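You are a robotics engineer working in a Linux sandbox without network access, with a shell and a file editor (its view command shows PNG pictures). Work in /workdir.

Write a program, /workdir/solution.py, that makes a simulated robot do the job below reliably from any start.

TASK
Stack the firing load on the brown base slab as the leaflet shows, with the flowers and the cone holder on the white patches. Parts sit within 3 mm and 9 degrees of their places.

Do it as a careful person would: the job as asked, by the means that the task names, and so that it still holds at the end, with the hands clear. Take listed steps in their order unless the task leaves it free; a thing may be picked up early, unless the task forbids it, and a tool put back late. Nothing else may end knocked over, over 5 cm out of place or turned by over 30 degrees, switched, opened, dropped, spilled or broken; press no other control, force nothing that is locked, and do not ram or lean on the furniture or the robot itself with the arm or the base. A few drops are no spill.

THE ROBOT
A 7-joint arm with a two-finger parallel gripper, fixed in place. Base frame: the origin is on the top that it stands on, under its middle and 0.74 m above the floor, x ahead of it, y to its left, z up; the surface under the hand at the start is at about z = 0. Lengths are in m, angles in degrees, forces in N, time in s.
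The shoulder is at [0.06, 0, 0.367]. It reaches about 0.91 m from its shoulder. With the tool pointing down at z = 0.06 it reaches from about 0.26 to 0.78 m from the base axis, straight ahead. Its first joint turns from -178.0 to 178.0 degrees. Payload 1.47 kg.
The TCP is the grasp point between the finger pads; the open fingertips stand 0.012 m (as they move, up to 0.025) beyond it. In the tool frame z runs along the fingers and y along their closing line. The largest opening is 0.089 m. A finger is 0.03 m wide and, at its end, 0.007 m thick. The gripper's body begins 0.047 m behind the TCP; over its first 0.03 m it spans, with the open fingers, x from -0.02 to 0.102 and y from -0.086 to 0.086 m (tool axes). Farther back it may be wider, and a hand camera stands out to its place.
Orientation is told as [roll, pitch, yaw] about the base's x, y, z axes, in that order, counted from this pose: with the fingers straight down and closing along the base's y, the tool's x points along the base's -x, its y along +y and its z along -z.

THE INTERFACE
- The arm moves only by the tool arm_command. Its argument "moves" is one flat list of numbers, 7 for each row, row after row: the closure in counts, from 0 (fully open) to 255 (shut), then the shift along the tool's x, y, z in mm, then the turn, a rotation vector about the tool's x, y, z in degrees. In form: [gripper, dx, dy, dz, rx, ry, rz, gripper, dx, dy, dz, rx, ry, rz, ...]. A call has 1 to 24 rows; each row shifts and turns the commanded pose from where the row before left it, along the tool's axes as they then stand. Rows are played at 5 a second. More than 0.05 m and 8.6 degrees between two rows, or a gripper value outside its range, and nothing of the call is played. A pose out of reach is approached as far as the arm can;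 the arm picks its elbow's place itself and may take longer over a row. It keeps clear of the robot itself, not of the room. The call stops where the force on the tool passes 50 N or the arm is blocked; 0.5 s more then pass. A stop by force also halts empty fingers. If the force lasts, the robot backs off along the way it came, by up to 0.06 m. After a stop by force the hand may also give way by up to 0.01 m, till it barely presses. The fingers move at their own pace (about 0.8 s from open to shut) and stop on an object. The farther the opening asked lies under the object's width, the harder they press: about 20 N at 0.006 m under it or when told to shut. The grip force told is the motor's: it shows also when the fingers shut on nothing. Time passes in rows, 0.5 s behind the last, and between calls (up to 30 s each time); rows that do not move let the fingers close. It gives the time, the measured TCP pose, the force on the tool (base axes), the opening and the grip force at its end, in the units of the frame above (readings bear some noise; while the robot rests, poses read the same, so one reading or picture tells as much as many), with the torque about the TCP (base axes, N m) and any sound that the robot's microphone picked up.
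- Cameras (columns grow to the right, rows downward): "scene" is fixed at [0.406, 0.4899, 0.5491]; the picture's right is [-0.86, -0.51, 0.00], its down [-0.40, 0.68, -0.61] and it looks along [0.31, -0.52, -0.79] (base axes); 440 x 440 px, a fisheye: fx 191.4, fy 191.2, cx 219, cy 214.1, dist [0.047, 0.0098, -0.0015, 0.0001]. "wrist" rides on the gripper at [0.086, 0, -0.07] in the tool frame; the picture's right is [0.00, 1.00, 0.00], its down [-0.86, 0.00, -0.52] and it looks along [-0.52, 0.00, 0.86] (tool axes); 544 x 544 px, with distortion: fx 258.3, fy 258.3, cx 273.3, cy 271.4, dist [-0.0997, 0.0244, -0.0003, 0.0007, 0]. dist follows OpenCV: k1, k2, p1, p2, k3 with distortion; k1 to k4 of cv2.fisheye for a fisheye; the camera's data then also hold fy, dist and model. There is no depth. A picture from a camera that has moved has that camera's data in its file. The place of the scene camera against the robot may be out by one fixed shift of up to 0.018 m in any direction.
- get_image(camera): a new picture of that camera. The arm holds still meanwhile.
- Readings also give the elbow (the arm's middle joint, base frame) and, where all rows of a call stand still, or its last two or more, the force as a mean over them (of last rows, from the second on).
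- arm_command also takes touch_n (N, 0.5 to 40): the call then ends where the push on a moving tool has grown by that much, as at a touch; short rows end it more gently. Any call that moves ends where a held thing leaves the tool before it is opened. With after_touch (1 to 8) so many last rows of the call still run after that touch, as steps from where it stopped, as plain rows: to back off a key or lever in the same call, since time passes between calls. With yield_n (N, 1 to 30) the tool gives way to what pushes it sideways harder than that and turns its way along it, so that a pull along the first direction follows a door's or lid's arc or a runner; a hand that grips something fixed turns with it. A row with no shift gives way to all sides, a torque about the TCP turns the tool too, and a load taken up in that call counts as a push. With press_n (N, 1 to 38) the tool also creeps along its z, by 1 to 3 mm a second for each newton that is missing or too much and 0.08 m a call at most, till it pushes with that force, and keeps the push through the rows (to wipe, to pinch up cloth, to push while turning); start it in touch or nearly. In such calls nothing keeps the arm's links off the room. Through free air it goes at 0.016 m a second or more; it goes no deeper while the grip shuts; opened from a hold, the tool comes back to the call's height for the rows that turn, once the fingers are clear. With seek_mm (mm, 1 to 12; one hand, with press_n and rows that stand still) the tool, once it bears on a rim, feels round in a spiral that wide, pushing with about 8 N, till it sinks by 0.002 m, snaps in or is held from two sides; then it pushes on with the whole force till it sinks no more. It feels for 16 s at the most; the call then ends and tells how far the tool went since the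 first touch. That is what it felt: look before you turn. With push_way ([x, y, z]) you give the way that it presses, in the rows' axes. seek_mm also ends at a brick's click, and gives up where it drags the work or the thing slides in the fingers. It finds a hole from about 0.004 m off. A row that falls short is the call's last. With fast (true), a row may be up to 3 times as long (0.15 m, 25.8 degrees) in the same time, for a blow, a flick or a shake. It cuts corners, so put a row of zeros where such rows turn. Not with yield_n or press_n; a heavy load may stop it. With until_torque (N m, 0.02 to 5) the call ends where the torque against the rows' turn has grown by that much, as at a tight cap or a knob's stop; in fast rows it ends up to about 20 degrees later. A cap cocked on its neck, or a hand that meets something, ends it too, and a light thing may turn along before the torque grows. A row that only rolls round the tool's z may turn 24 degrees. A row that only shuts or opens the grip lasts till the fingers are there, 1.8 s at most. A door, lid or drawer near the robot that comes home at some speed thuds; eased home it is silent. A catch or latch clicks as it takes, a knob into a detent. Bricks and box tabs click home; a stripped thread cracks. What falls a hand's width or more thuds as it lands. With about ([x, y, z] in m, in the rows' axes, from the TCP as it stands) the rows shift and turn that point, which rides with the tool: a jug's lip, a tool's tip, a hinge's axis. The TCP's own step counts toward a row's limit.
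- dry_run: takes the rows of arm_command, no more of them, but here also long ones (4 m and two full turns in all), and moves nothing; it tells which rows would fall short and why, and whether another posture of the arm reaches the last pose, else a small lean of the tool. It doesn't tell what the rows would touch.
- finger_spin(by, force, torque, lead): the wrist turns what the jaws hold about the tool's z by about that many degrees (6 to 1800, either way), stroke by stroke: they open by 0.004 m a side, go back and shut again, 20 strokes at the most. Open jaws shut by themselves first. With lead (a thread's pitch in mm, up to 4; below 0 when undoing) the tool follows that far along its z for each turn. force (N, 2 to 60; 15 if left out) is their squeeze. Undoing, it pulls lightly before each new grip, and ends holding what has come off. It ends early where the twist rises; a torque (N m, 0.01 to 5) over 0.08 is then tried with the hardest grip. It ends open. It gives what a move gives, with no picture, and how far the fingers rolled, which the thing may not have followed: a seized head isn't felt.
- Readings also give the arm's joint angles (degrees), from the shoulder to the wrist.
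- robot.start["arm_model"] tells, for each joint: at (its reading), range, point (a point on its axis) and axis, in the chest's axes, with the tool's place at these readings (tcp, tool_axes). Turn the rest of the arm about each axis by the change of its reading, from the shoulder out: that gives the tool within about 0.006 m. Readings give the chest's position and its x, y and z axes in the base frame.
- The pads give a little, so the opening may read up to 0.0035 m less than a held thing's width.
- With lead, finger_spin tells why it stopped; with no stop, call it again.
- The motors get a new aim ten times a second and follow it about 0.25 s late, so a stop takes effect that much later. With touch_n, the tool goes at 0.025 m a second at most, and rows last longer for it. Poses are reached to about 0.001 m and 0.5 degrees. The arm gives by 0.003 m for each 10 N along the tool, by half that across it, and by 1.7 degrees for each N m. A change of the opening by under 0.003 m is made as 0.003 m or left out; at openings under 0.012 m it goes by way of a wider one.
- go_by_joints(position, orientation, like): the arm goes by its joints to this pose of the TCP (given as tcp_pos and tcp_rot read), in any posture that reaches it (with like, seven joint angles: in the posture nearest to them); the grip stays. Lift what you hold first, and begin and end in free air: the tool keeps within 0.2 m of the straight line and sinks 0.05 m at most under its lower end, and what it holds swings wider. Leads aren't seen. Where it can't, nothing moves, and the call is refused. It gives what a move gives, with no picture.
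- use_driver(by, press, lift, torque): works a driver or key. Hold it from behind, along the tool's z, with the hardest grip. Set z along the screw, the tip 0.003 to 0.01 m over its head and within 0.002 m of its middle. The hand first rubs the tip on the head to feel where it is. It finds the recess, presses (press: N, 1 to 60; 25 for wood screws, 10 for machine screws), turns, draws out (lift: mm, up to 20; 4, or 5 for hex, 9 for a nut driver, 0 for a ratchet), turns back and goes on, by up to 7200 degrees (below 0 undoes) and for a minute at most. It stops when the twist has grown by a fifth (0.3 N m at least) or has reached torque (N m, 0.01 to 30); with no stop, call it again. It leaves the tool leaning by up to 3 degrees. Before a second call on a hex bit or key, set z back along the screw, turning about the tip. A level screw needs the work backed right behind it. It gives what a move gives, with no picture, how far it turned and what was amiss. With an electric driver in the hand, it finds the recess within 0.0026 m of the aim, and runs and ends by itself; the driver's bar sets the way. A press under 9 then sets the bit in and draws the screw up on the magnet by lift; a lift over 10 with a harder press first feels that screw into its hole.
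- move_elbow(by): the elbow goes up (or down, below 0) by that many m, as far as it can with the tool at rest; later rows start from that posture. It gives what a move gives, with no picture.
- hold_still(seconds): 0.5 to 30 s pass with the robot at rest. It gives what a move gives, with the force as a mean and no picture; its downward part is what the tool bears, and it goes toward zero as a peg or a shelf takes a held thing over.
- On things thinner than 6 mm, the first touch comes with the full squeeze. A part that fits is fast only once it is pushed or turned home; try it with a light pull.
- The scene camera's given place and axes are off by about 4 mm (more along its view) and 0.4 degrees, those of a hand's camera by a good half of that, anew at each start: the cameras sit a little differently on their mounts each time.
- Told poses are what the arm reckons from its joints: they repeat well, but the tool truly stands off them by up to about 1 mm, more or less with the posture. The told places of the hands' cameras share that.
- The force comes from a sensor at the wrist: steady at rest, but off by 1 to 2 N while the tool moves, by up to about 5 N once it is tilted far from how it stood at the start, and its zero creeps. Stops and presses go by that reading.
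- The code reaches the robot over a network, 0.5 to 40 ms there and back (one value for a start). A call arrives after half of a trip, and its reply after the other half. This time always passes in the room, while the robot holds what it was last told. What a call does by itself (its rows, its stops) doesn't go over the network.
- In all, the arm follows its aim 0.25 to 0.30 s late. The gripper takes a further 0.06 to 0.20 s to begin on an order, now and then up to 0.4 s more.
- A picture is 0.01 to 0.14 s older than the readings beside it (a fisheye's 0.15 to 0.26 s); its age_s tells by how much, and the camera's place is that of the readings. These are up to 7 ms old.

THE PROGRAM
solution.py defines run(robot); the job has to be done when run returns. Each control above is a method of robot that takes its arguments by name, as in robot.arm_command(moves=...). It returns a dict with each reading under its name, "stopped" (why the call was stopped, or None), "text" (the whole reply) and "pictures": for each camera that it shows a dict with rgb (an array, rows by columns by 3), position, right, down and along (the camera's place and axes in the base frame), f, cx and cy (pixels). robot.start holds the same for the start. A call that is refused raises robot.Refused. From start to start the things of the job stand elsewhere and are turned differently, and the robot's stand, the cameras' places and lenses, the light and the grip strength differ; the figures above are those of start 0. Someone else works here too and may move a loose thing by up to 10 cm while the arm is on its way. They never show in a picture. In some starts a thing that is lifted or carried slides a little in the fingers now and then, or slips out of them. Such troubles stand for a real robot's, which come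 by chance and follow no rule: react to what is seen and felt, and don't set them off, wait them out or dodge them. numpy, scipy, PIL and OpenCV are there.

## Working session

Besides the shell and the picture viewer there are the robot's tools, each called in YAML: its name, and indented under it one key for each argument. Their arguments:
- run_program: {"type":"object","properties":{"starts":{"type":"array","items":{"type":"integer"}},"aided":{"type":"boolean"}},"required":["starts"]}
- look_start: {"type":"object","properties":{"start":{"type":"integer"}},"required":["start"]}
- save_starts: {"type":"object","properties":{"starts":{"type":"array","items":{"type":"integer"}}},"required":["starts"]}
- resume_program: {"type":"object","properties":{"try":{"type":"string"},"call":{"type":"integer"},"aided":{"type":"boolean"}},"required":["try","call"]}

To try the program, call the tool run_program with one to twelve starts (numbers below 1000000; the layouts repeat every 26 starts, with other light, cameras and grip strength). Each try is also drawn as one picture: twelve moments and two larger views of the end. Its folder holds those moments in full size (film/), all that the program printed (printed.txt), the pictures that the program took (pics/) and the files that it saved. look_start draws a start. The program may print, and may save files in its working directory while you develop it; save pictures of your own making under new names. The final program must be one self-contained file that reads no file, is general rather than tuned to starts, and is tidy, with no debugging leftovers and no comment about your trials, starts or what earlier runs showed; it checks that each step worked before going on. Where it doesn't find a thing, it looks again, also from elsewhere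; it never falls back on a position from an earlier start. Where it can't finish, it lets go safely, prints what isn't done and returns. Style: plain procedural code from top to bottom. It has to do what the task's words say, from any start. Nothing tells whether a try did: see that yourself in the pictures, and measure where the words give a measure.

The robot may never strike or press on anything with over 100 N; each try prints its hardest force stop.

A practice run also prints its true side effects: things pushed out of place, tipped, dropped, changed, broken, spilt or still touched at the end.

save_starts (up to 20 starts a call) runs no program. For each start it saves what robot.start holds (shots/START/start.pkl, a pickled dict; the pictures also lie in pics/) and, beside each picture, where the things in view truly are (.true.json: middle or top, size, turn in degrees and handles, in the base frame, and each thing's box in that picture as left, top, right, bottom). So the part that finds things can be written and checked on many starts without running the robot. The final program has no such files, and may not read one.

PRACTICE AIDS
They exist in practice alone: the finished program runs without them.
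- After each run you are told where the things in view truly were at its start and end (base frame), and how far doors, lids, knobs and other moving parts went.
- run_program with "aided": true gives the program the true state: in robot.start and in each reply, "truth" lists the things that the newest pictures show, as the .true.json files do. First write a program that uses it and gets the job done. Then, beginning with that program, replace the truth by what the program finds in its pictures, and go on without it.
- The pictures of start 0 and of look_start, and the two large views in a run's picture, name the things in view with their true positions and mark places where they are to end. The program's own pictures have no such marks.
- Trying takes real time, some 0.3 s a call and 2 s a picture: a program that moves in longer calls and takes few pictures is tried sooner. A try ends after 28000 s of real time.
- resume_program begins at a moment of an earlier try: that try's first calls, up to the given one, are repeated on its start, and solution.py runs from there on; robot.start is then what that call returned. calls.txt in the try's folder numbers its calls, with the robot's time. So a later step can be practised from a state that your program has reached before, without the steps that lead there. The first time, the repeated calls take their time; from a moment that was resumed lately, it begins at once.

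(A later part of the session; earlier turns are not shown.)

View /tmp/ov_wrist0.png

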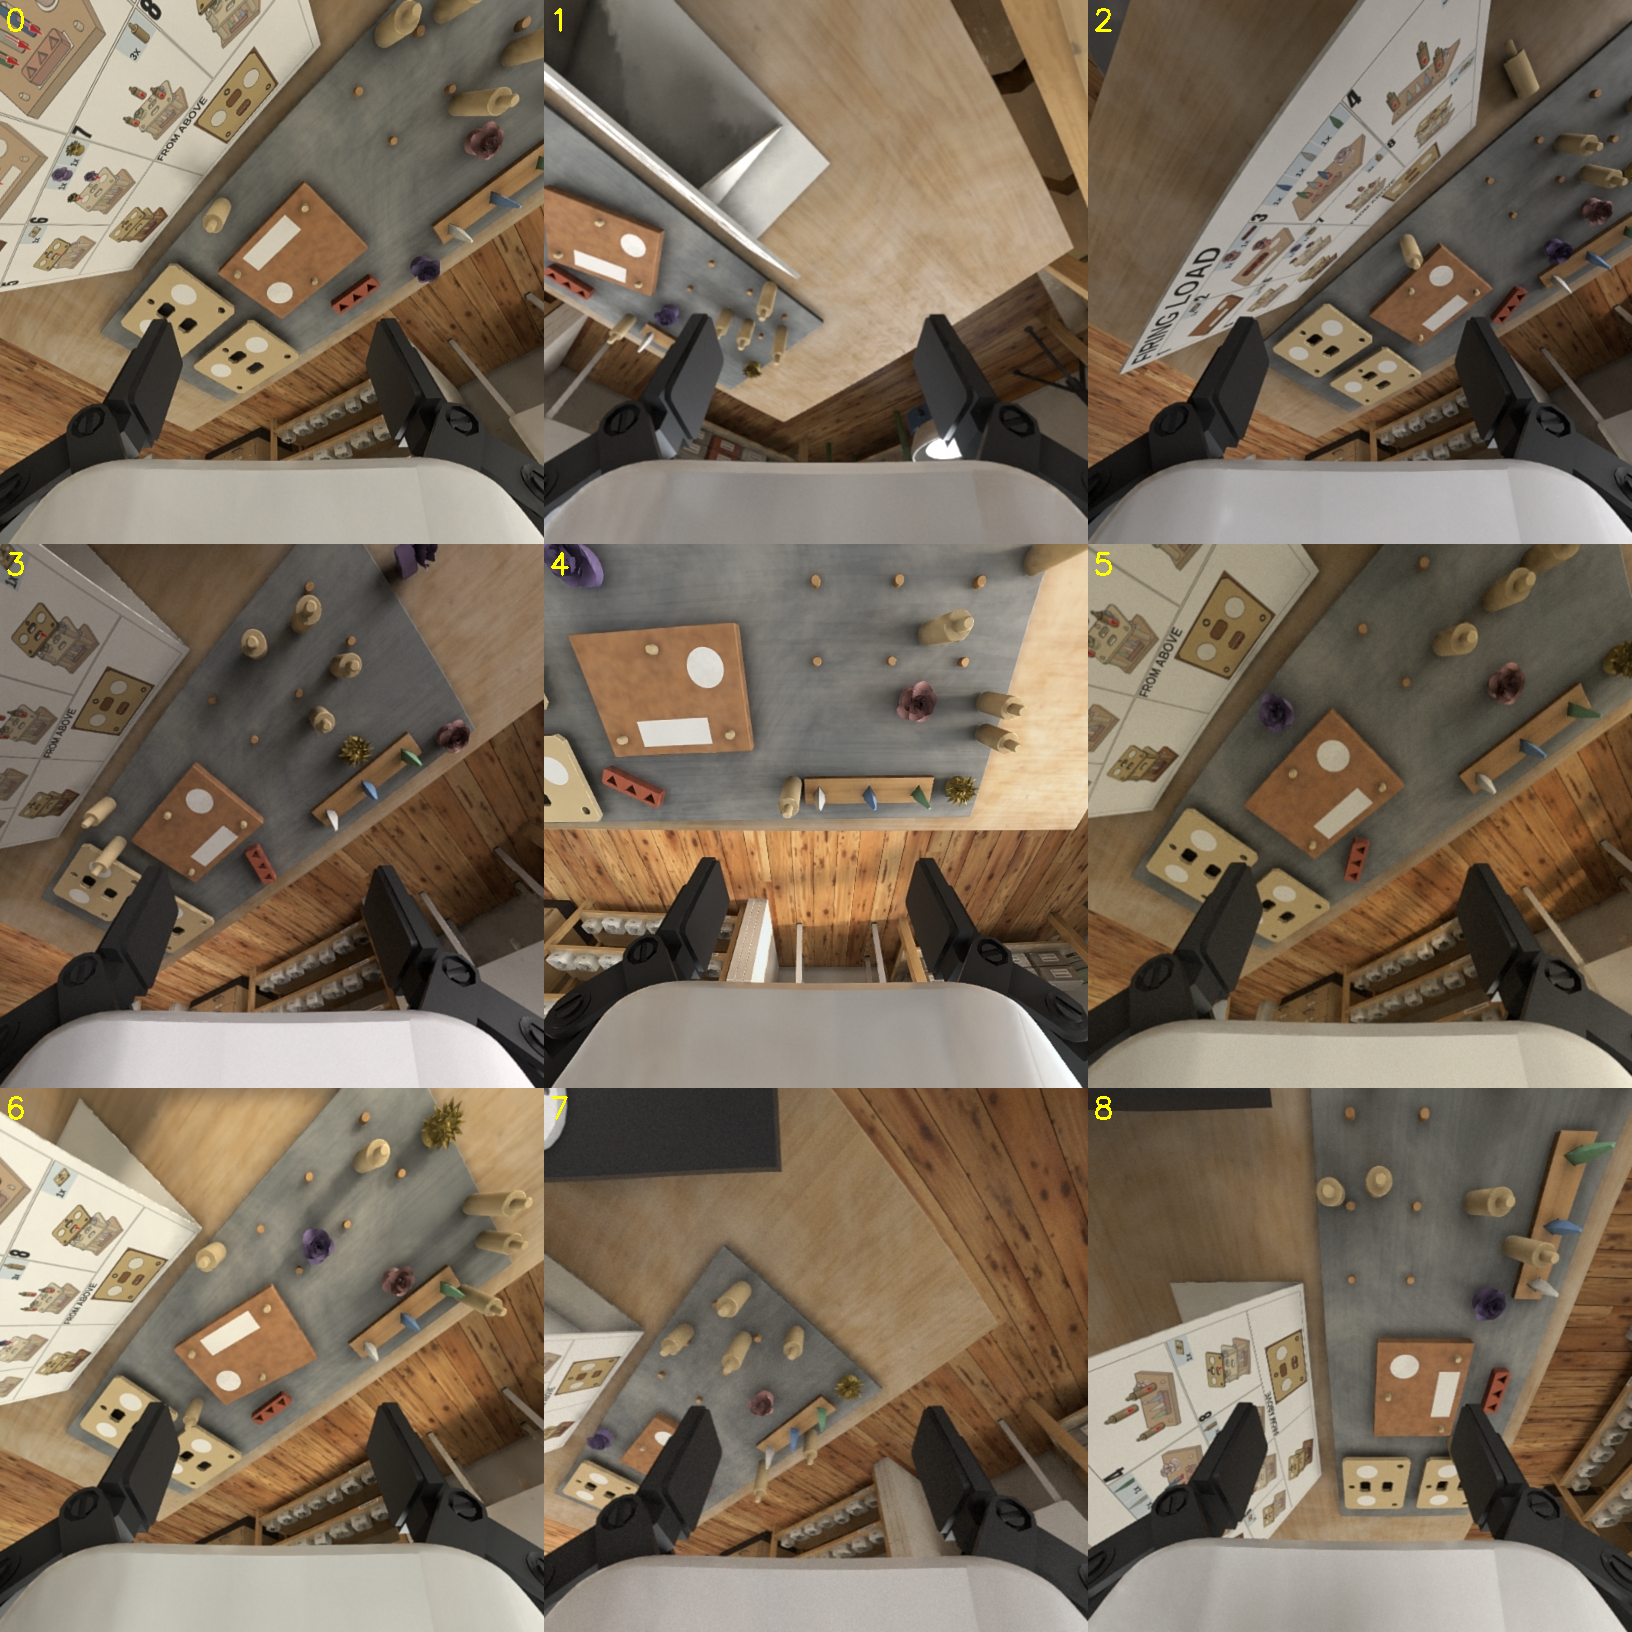

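View /tmp/ov_scene0.png

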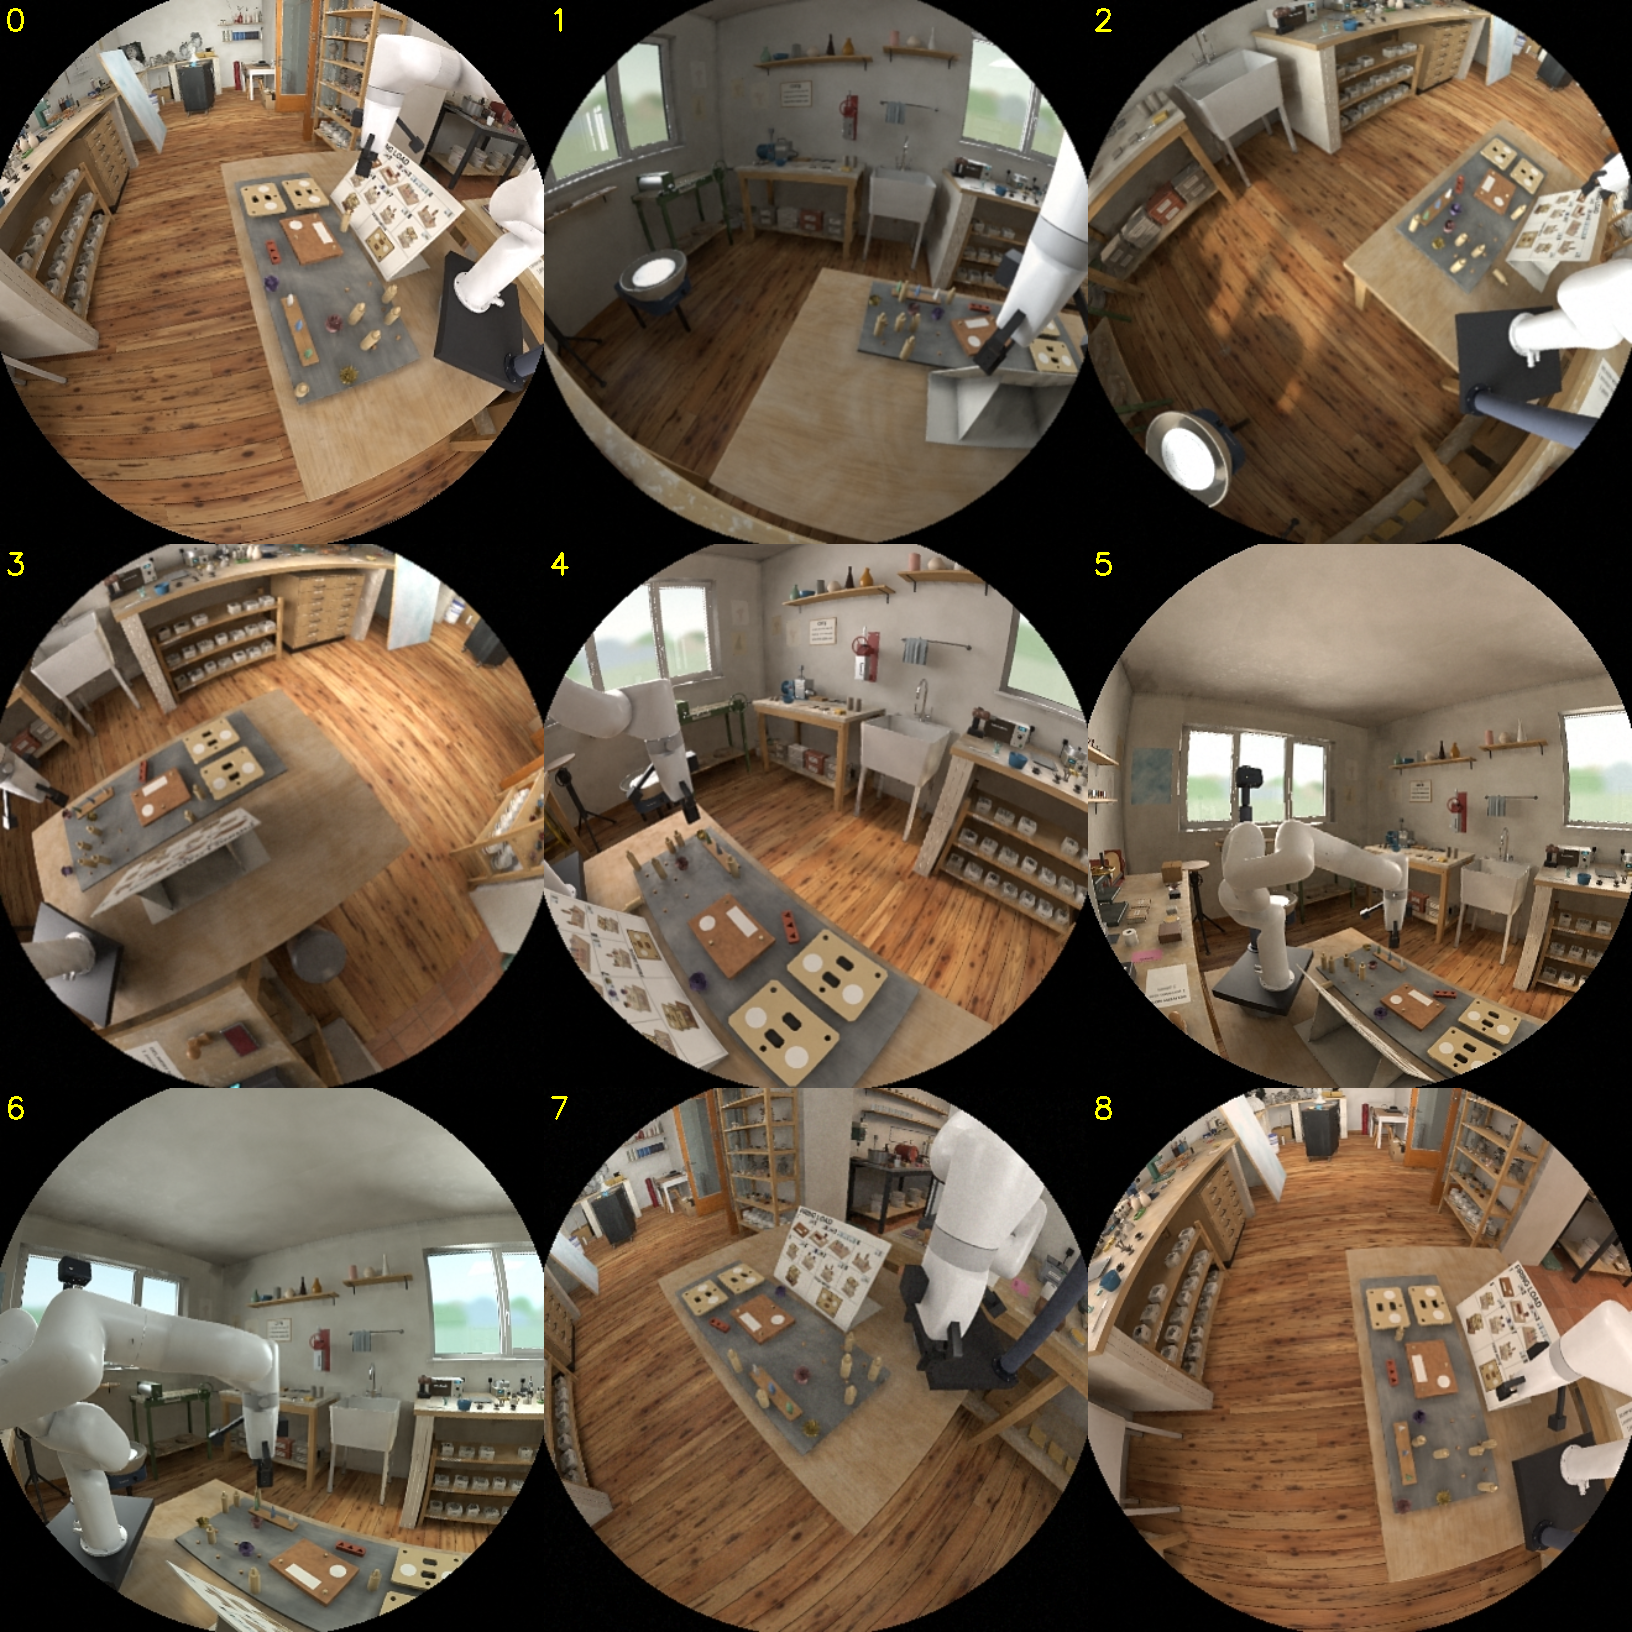

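View /tmp/ov_wrist1.png

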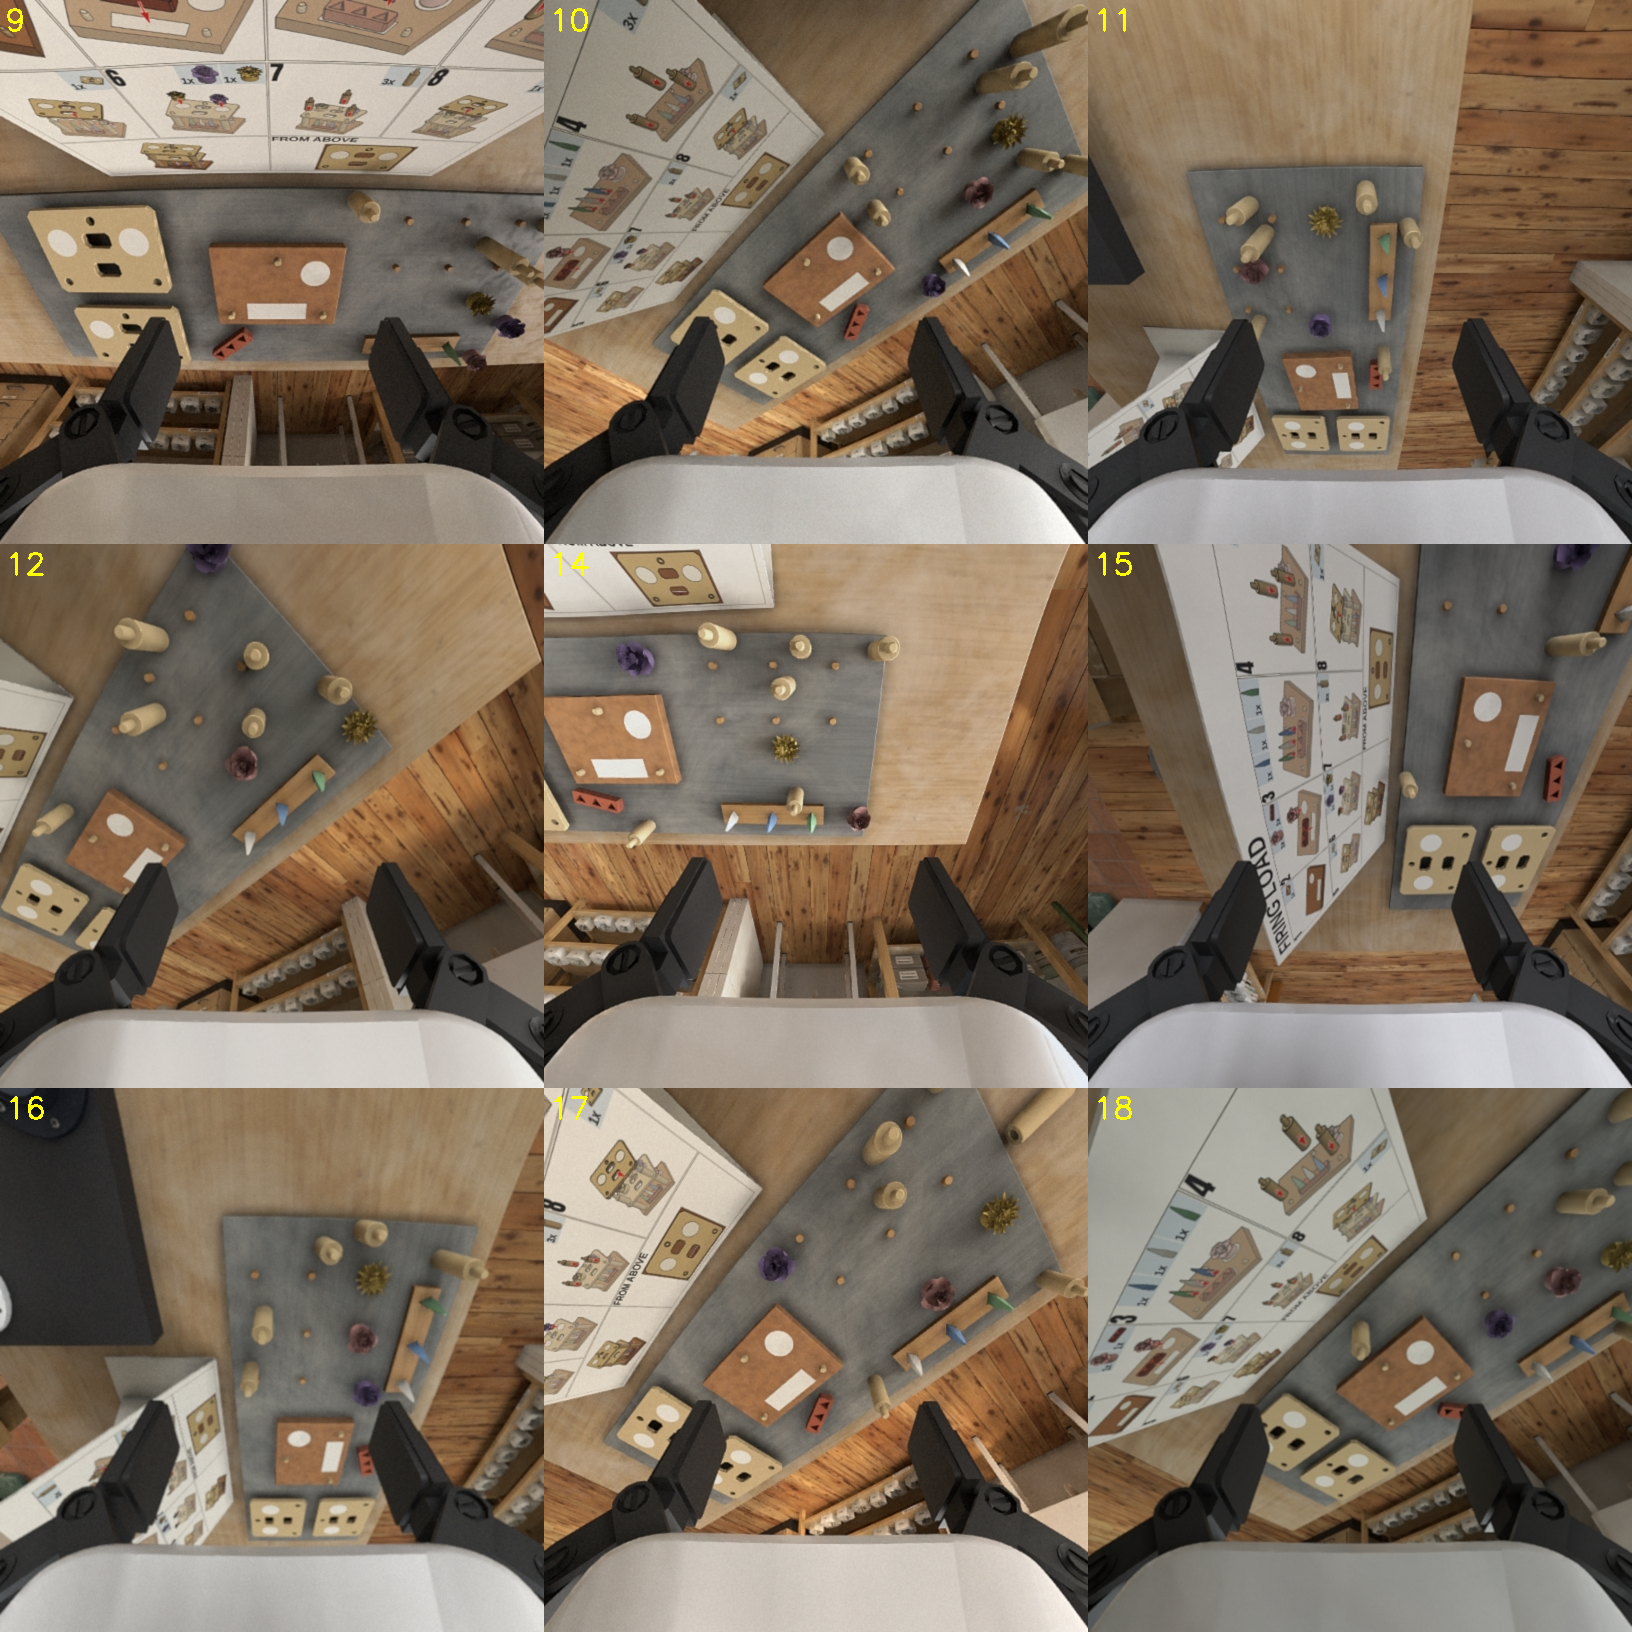

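View /tmp/ov_wrist2.png

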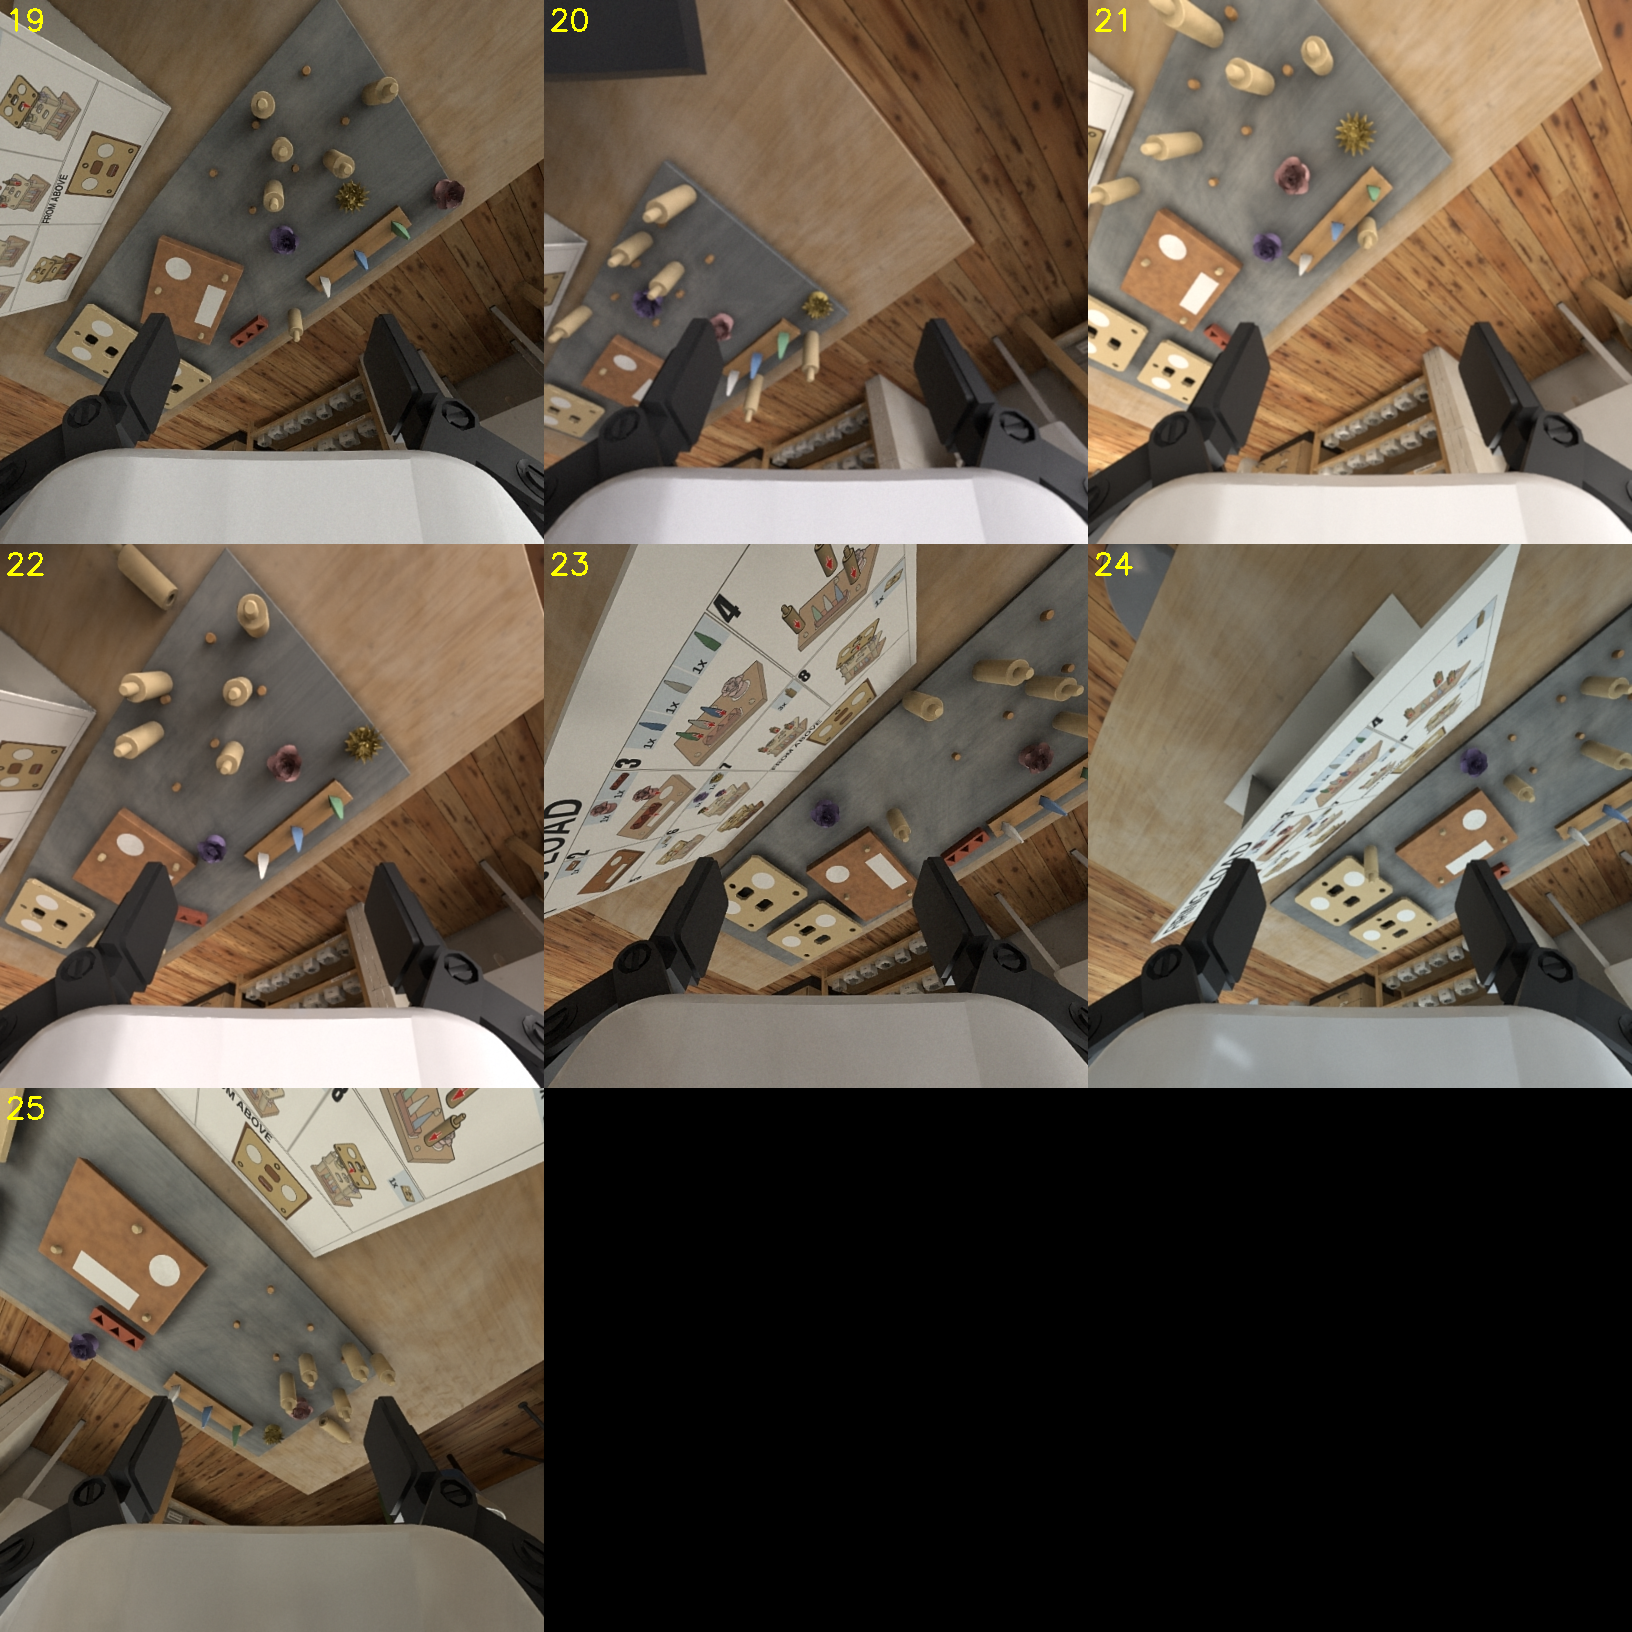

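```bash
cd /workdir; cat > /tmp/ov2.py <<'E'
import json,pickle,glob,numpy as np,cv2
from scipy.spatial.transform import Rotation as Rot
S=[s for s in range(26) if s!=13]
np.set_printoptions(precision=3,suppress=True,linewidth=200)
for s in S:
    st=pickle.load(open(f'shots/{s}/start.pkl','rb'))
    th={}
    for c in ['scene','wrist']:
        for t in json.load(open(f'shots/{s}/pics/000_{c}.true.json'))['things']:
            th[(t['name'],tuple(t['centre']))]=t
    w=st['pictures']['wrist']
    R=Rot.from_euler('xyz',st['tcp_rot'],degrees=True).as_matrix()@np.diag([-1,1,-1.])
    print('==',s,'wcam',R.T@(w['position']-st['tcp_pos']),R.T@w['along'],R.T@w['right'],w['f'],w['cx'],w['cy'],w['dist'],st['chest position'],st['width'])
    b=[t for t in th.values() if 'board' in t['name']]
    if len(b)<2: print('  boards',len(b)); continue
    a=np.radians(b[0]['yaw']);o=(np.array(b[0]['centre'][:2])+b[1]['centre'][:2])/2
    u=np.array([np.cos(a),np.sin(a)]);v=np.array([-u[1],u[0]])
    o=o+0.25*u
    print('  origin',o,b[0]['yaw'],'robot in mat',np.array([-o@u,-o@v]),'board dist',[round(float(np.hypot(*t['centre'][:2])),3) for t in b])
    line=''
    for t in sorted(th.values(),key=lambda t:t['name']):
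        d=np.array(t['centre'][:2])-o
        n=t['name'].replace('kiln ','').replace('unfired ','').replace('firing ','').replace(' prop','').replace(' cone','')
        if 'board' in n and s>0: continue
        line+=f" {n}({d@u*1000:.0f},{d@v*1000:.0f}"+(f",y{(t['yaw']-b[0]['yaw']+180)%360-180:.0f}" if n in('base slab','cone holder','load leaflet') or t['tilt'] else '')+(f",T{t['tilt']},z{t['centre'][2]}" if t['tilt'] or abs(t['foot_top_z'][0]-0.012)>0.001 else '')+")"
    print('  ',line)
E
python3 /tmp/ov2.py
```

```text
== 0 wcam [ 0.085  0.    -0.07 ] [-0.518  0.     0.855] [-0.001  1.    -0.001] 258.3 273.3 271.4 [-0.1    0.024 -0.     0.001  0.   ] [0.0001, 0.0001, 0.367] 0.0887
  origin [0.556 0.018] 135.0 robot in mat [0.38  0.406] board dist [0.797, 0.708]
    blue(250,-112) cone holder(0,-110,y0) green(321,-112) base slab(-29,20,y-178) shelf board(-250,-83,T0,z0.029) shelf board(-250,83,T0,z0.029) short(238,149) short(392,-153) short(297,123) tall(-44,148) tall(266,28) tall(337,32) dahlia(393,-42) peony(113,-143) rose(265,-30) white(181,-112)
== 1 wcam [ 0.085 -0.    -0.07 ] [-0.517 -0.001  0.856] [0.    1.    0.002] 258.3 273.3 271.4 [-0.1    0.024 -0.     0.001  0.   ] [-0.0, -0.0001, 0.367] 0.0888
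  origin [ 0.513 -0.202] 45.0 robot in mat [-0.22   0.506] board dist [0.589, 0.424]
    cone holder(-0,-109,y0) load leaflet(-0,286,y0,T0,z0.133) base slab(22,23,y20) short(126,-115) short(265,50) short(311,59) tall(285,158) tall(302,-79) tall(370,93) dahlia(398,-40) peony(180,-29) rose(265,-30) white(180,-112)
== 2 wcam [ 0.086  0.    -0.07 ] [-0.519  0.     0.855] [0.001 1.    0.   ] 258.3 273.3 271.4 [-0.1    0.024 -0.     0.001  0.   ] [-0.0, -0.0, 0.367] 0.0889
  origin [ 0.62  -0.053] 135.0 robot in mat [0.476 0.401] board dist [0.872, 0.792]
    blue(249,-116) cone holder(83,-116,y24) green(319,-117) base slab(-22,10,y7) short(288,216,y175,T90,z0.013) short(293,92) short(303,24) tall(25,131) tall(378,-126) tall(392,70) dahlia(364,-27) peony(205,-58) rose(286,-35) white(179,-116)
== 3 wcam [ 0.086 -0.    -0.07 ] [-0.518 -0.002  0.855] [-0.     1.     0.002] 258.3 273.3 271.4 [-0.1    0.024 -0.     0.001  0.   ] [-0.0001, 0.0002, 0.367] 0.0888
  origin [ 0.626 -0.053] 135.0 robot in mat [0.48  0.406] board dist [0.878, 0.799]
    blue(250,-113) cone holder(23,-113,y67) green(320,-112) base slab(-0,20,y0) short(-67,155) short(264,12) short(324,39) tall(-127,102) tall(265,126) tall(322,108) dahlia(271,-58) peony(452,68,y-42,T69,z0.021) rose(384,-140) white(180,-112)
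== 4 wcam [ 0.086  0.    -0.069] [-0.518  0.001  0.855] [ 0.001  1.    -0.001] 258.3 273.3 271.4 [-0.1    0.024 -0.     0.001  0.   ] [-0.0, 0.0, 0.367] 0.0888
  origin [ 0.469 -0.341] 91.0 robot in mat [0.349 0.463] board dist [0.81, 0.709]
    blue(251,-111) cone holder(-92,-98,y-31) green(321,-111) base slab(-0,21,y0) short(270,209,y1,T90,z0.012) short(401,-32) short(392,7) tall(144,-102) tall(306,80) tall(406,145) dahlia(381,-109) peony(-57,148) rose(296,9) white(181,-111)
== 5 wcam [ 0.086 -0.    -0.07 ] [-0.517  0.     0.856] [0.002 1.    0.001] 258.3 273.3 271.4 [-0.1    0.024 -0.     0.001  0.   ] [0.0001, 0.0, 0.3672] 0.0888
  origin [0.554 0.022] 134.0 robot in mat [0.369 0.414] board dist [0.793, 0.703]
    blue(249,-113) cone holder(-53,-105,y34) green(320,-113) base slab(-0,20,y0) short(291,203,y1,T90,z0.012) short(305,51) short(350,50) tall(237,52) tall(390,140) tall(350,125) dahlia(390,-102) peony(44,133) rose(265,-30) white(180,-112)
== 6 wcam [ 0.086 -0.    -0.07 ] [-0.517  0.     0.856] [-0.001  1.    -0.001] 258.3 273.3 271.4 [-0.1    0.024 -0.     0.001  0.   ] [-0.0001, 0.0002, 0.3671] 0.0887
  origin [ 0.626 -0.053] 135.0 robot in mat [0.48  0.406] board dist [0.878, 0.799]
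    blue(250,-113) cone holder(-28,-101,y179) green(320,-112) base slab(31,16,y167) short(-122,5) short(325,92) short(399,-99) tall(117,149) tall(341,-150) tall(405,-46) dahlia(406,58) peony(217,59) rose(269,-56) white(180,-112)
== 7 wcam [ 0.086 -0.    -0.07 ] [-0.518  0.     0.856] [0.001 1.    0.001] 258.3 273.3 271.4 [-0.1    0.024 -0.     0.001  0.   ] [-0.0, -0.0001, 0.3671] 0.0889
  origin [ 0.625 -0.05 ] 135.0 robot in mat [0.478 0.407] board dist [0.876, 0.797]
    blue(250,-111) cone holder(-72,-105,y16) green(321,-111) base slab(0,21,y0) short(258,-148) short(280,138) short(393,16) tall(123,-141) tall(391,112) tall(332,66) dahlia(389,-107) peony(-56,144) rose(265,-29) white(180,-112)
== 8 wcam [ 0.086  0.    -0.07 ] [-0.518 -0.     0.855] [-0.002  1.    -0.001] 258.3 273.3 271.4 [-0.1    0.024 -0.     0.001  0.   ] [-0.0001, -0.0, 0.3669] 0.0888
  origin [0.48  0.406] 180.0 robot in mat [0.48  0.406] board dist [0.878, 0.798]
    blue(250,-112) cone holder(0,-109,y0) green(320,-112) base slab(-0,21,y0) short(-126,-63) short(286,97) short(277,145) tall(225,-74) tall(396,104) tall(271,-16) dahlia(398,-24) peony(152,-54) rose(394,-139) white(180,-112)
== 9 wcam [ 0.086 -0.    -0.07 ] [-0.518 -0.001  0.855] [0.001 1.    0.001] 258.3 273.3 271.4 [-0.1    0.024 -0.     0.001  0.   ] [-0.0, 0.0001, 0.3671] 0.0888
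  origin [ 0.451 -0.421] 90.0 robot in mat [0.421 0.451] board dist [0.857, 0.765]
    blue(250,-112) cone holder(-80,-109,y-137) green(320,-112) base slab(0,21,y0) short(104,152) short(270,-150) short(369,59) tall(195,-150) tall(393,125) tall(309,91) dahlia(340,-13) peony(419,-65) rose(392,-155) white(180,-112)
== 10 wcam [ 0.086 -0.    -0.07 ] [-0.515 -0.     0.857] [-0.     1.     0.001] 258.3 273.3 271.4 [-0.1    0.024 -0.     0.001  0.   ] [-0.0001, 0.0002, 0.367] 0.0888
  origin [ 0.626 -0.053] 135.0 robot in mat [0.48  0.406] board dist [0.878, 0.799]
    blue(250,-113) cone holder(-36,-99,y-148) green(320,-112) base slab(-0,20,y0) short(137,57) short(349,-39) short(397,-94) tall(153,128) tall(400,92) tall(348,87) dahlia(340,17) peony(124,-126) rose(266,-31) white(180,-112)
== 11 wcam [ 0.086 -0.    -0.07 ] [-0.519 -0.001  0.855] [-0.001  1.     0.001] 258.3 273.3 271.4 [-0.1    0.024 -0.     0.001  0.   ] [-0.0, 0.0, 0.367] 0.0888
  origin [0.43  0.456] 180.0 robot in mat [0.43  0.456] board dist [0.867, 0.776]
    blue(250,-112) cone holder(0,-109,y0) green(320,-112) base slab(-28,6,y4) short(71,-122) short(337,-147) short(371,81) tall(153,112) tall(328,65) tall(390,-85) dahlia(350,-29) peony(151,-5) rose(267,90) white(180,-112)
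== 12 wcam [ 0.086  0.    -0.07 ] [-0.519  0.001  0.855] [ 0.     1.    -0.001] 258.3 273.3 271.4 [-0.1    0.024 -0.     0.001  0.   ] [-0.0001, -0.0001, 0.367] 0.0888
  origin [0.557 0.019] 136.0 robot in mat [0.388 0.4  ] board dist [0.8, 0.713]
    blue(250,-112) cone holder(-98,-103,y-31) green(320,-112) base slab(0,20,y0) short(-0,131) short(317,-3) short(371,42) tall(234,96) tall(306,141) tall(406,-39) dahlia(403,-102) peony(410,143) rose(266,-30) white(180,-111)
== 14 wcam [ 0.086  0.    -0.07 ] [-0.517  0.001  0.856] [ 0.001  1.    -0.001] 258.3 273.3 271.4 [-0.1    0.024 -0.     0.001  0.   ] [-0.0, 0.0002, 0.367] 0.0887
  origin [ 0.456 -0.439] 89.0 robot in mat [0.431 0.463] board dist [0.872, 0.78]
    blue(250,-114) cone holder(-76,-88,y-16) green(320,-114) base slab(0,20,y0) short(4,-144) short(293,-74) short(305,144) tall(205,155) tall(283,98) tall(406,144) dahlia(280,9) peony(80,134) rose(406,-114) white(180,-113)
== 15 wcam [ 0.086 -0.    -0.07 ] [-0.516  0.     0.857] [-0.  1. -0.] 258.3 273.3 271.4 [-0.1    0.024 -0.     0.001  0.   ] [-0.0001, 0.0, 0.367] 0.089
  origin [0.43  0.456] 180.0 robot in mat [0.43  0.456] board dist [0.867, 0.776, 0.626]
    cone holder(-64,-111,y15) load leaflet(0,286,y0,T0,z0.133) base slab(0,21,y0) short(-69,160) short(327,142) short(321,93) tall(140,-38) tall(384,52) tall(300,-56) dahlia(402,-6) peony(241,-16) rose(404,139) white(180,-112)
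== 16 wcam [ 0.085 -0.    -0.07 ] [-0.516 -0.     0.857] [-0.001  1.    -0.   ] 258.3 273.3 271.4 [-0.1    0.024 -0.     0.001  0.   ] [0.0, 0.0, 0.367] 0.0888
  origin [0.429 0.455] 179.0 robot in mat [0.421 0.462] board dist [0.864, 0.771]
    blue(251,-109) cone holder(-25,-97,y18) green(321,-108) base slab(-0,23,y0) short(200,137) short(407,-5) short(385,43) tall(96,-145) tall(378,-117) tall(293,117) dahlia(351,-25) peony(162,-53) rose(266,-27) white(181,-109)
== 17 wcam [ 0.085 -0.    -0.07 ] [-0.518  0.002  0.856] [ 0.002  1.    -0.001] 258.3 273.3 271.4 [-0.1    0.024 -0.     0.001  0.   ] [-0.0, 0.0, 0.3669] 0.0889
  origin [ 0.626 -0.053] 135.0 robot in mat [0.48  0.406] board dist [0.878, 0.799]
    blue(250,-113) cone holder(-8,-98,y27) green(320,-112) base slab(-0,20,y0) short(466,36,y92,T90,z0.013) short(395,-150) short(285,87) tall(108,-115) tall(305,130) tall(394,135) dahlia(375,-22) peony(139,123) rose(264,-50) white(180,-112)
== 18 wcam [ 0.085  0.    -0.07 ] [-0.516 -0.     0.857] [0.001 1.    0.001] 258.3 273.3 271.4 [-0.1    0.024 -0.     0.001  0.   ] [-0.0, -0.0, 0.3671] 0.0889
  origin [ 0.626 -0.053] 135.0 robot in mat [0.48  0.406] board dist [0.878, 0.799]
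    blue(250,-113) cone holder(29,-113,y126) green(320,-112) base slab(-0,20,y0) short(323,-163) short(406,126) short(325,81) tall(13,138) tall(393,58) tall(380,-107) dahlia(351,-29) peony(171,3) rose(270,-2) white(180,-112)
== 19 wcam [ 0.085  0.    -0.07 ] [-0.519 -0.002  0.855] [-0.001  1.     0.002] 258.3 273.3 271.4 [-0.1    0.024 -0.     0.001  0.   ] [0.0001, -0.0, 0.367] 0.0887
  origin [ 0.634 -0.051] 134.0 robot in mat [0.477 0.421] board dist [0.884, 0.803]
    blue(250,-108) cone holder(1,-107,y0) green(320,-107) base slab(-14,27,y22) short(93,-138) short(269,88) short(393,57) tall(224,54) tall(286,136) tall(309,29) dahlia(297,-27) peony(184,-7) rose(405,-116) white(180,-108)
== 20 wcam [ 0.086  0.    -0.07 ] [-0.517 -0.001  0.856] [0.    1.    0.001] 258.3 273.3 271.4 [-0.1    0.024 -0.     0.001  0.   ] [-0.0, -0.0001, 0.3671] 0.0887
  origin [ 0.626 -0.053] 135.0 robot in mat [0.48  0.406] board dist [0.878, 0.799]
    blue(250,-113) cone holder(-0,-110,y0) green(320,-112) base slab(-0,20,y0) short(103,153) short(298,77) short(307,135) tall(187,-159) tall(344,-153) tall(404,123) dahlia(405,-108) peony(226,80) rose(266,-31) white(180,-112)
== 21 wcam [ 0.086  0.    -0.07 ] [-0.516  0.001  0.857] [ 0.001  1.    -0.   ] 258.3 273.3 271.4 [-0.1    0.024 -0.     0.001  0.   ] [0.0002, 0.0001, 0.3669] 0.0888
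  origin [ 0.619 -0.047] 136.0 robot in mat [0.478 0.396] board dist [0.871, 0.792]
    blue(249,-113) cone holder(-84,-111,y74) green(319,-114) base slab(-0,20,y0) short(91,140) short(278,-147) short(382,26) tall(206,96) tall(321,63) tall(322,133) dahlia(354,-53) peony(156,-62) rose(265,-32) white(179,-114)
== 22 wcam [ 0.086  0.    -0.07 ] [-0.516 -0.001  0.857] [-0.  1.  0.] 258.3 273.3 271.4 [-0.1    0.024 -0.     0.001  0.   ] [0.0001, -0.0001, 0.3669] 0.0889
  origin [0.556 0.018] 135.0 robot in mat [0.38  0.406] board dist [0.797, 0.708]
    blue(250,-112) cone holder(-36,-112,y-68) green(321,-112) base slab(0,21,y0) short(347,214,y2,T90,z0.012) short(273,27) short(335,69) tall(222,116) tall(276,139) tall(394,100) dahlia(396,-76) peony(140,-49) rose(312,-30) white(181,-112)
== 23 wcam [ 0.086 -0.    -0.07 ] [-0.517 -0.001  0.856] [-0.     1.     0.001] 258.3 273.3 271.4 [-0.1    0.024 -0.     0.001  0.   ] [0.0001, -0.0001, 0.3669] 0.0888
  origin [ 0.626 -0.053] 135.0 robot in mat [0.48  0.406] board dist [0.878, 0.799]
    blue(250,-113) cone holder(106,-109,y-176) green(320,-112) base slab(-66,-43,y86) short(54,34) short(382,-29) short(310,59) tall(177,157) tall(265,126) tall(322,-12) dahlia(386,-92) peony(-17,122) rose(266,-31) white(180,-112)
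== 24 wcam [ 0.086 -0.    -0.07 ] [-0.519 -0.001  0.855] [0.    1.    0.001] 258.3 273.3 271.4 [-0.1    0.024 -0.     0.001  0.   ] [-0.0001, 0.0, 0.367] 0.0888
  origin [ 0.626 -0.053] 135.0 robot in mat [0.48  0.406] board dist [0.878, 0.799]
    blue(250,-113) cone holder(-0,-110,y0) green(320,-112) base slab(-0,20,y0) short(142,59) short(310,-145) short(306,113) tall(-131,120) tall(269,19) tall(405,52) dahlia(395,141) peony(112,142) rose(401,-125) white(180,-112)
== 25 wcam [ 0.086 -0.    -0.07 ] [-0.516 -0.001  0.856] [-0.     1.     0.001] 258.3 273.3 271.4 [-0.1    0.024 -0.     0.001  0.   ] [-0.0001, -0.0001, 0.3671] 0.0889
  origin [ 0.519 -0.214] 46.0 robot in mat [-0.207  0.522] board dist [0.606, 0.441]
    blue(250,-111) cone holder(46,-84,y0) green(319,-111) base slab(0,21,y0) short(392,166) short(304,82) short(402,74) tall(480,11,y91,T90,z0.013) tall(309,33) tall(341,143) dahlia(381,-77) peony(18,-147) rose(367,7) white(180,-111)
```

```bash
mkdir -p /workdir/dev; cd /workdir; cat > solution.py <<'E'
import os, pickle, time
import numpy as np
from scipy.spatial.transform import Rotation as Rot
R0=np.diag([-1.,1,-1])
def pose(r): return np.array(r['tcp_pos'],float), Rot.from_euler('xyz',r['tcp_rot'],degrees=True).as_matrix()@R0
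def rows(p0,Ra,p1,Rb,g,step=0.045,astep=8):
    rv=Rot.from_matrix(Ra.T@Rb).as_rotvec()
    n=max(1,int(np.ceil(max(np.linalg.norm(p1-p0)/step,np.degrees(np.linalg.norm(rv))/astep))))
    out=[];R=Ra
    for i in range(n):
        out.append([g,*(R.T@(p1-p0)/n*1000),*np.degrees(rv/n)])
        R=R@Rot.from_rotvec(rv/n).as_matrix()
    return out
def run(robot):
    print(os.getcwd(), os.listdir('.'), [m for m in dir(robot) if not m.startswith('_')])
    st=robot.start; print(st.keys())
    S={'r':st}; log=[]
    def go(p,R,g=0):
        p0,Ra=pose(S['r']); rr=rows(p0,Ra,np.array(p),R,g)
        for i in range(0,len(rr),24):
            t=time.time()
            S['r']=robot.arm_command(moves=[float(x) for r in rr[i:i+24] for x in r])
        print('go',np.round(p,4),S['r']['text'].replace('\n',' | '),list(S['r'].keys()),list(S['r']['pictures'].keys()),time.time()-t)
    def snap():
        t=time.time()
        r=robot.get_image(camera='wrist'); log.append(r); print('snap',list(r.keys()),r['text'][:300],time.time()-t)
    o=np.array([0.556,0.018,0]);a=np.radians(135);u=np.array([np.cos(a),np.sin(a),0]);v=np.array([-u[1],u[0],0]);z=np.array([0,0,1.])
    M=lambda x,y,h:o+x*u+y*v+h*z
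    def Rt(yaw,tilt=0): return Rot.from_euler('z',yaw,degrees=True).as_matrix()@Rot.from_euler('y',-tilt,degrees=True).as_matrix()@R0
    go([0.46,-0.045,0.36],Rt(0))
    go(M(0.1,0.05,0.33),Rt(-60))
    go(M(0.05,0.10,0.25),Rt(-135,0)); snap()
    go(M(0.05,0.13,0.20),Rt(-135,20)); snap()
    go(M(-0.05,0.13,0.20),Rt(-135,20)); snap()
    go(M(0.0,0.05,0.25),Rt(-60,0)); snap()
    go(M(0.0,0.0,0.12),Rt(-45,0)); snap()
    go(M(-0.03,-0.10,0.08),Rt(-45,0)); snap()
    go(M(-0.2,0.06,0.14),Rt(-45,0)); snap()
    go(M(-0.25,0.083,0.07),Rt(-45,10)); snap()
    go(M(-0.1,0.03,0.2),Rt(0,0)); snap()
    go(M(0.25,-0.11,0.2),Rt(45,0)); snap()
    go(M(0.25,-0.11,0.12),Rt(45,0)); snap()
    go(M(0.3,0.03,0.14),Rt(45,0)); snap()
    pickle.dump(log,open('log.pkl','wb'))
E
```

```text
(no output)
```

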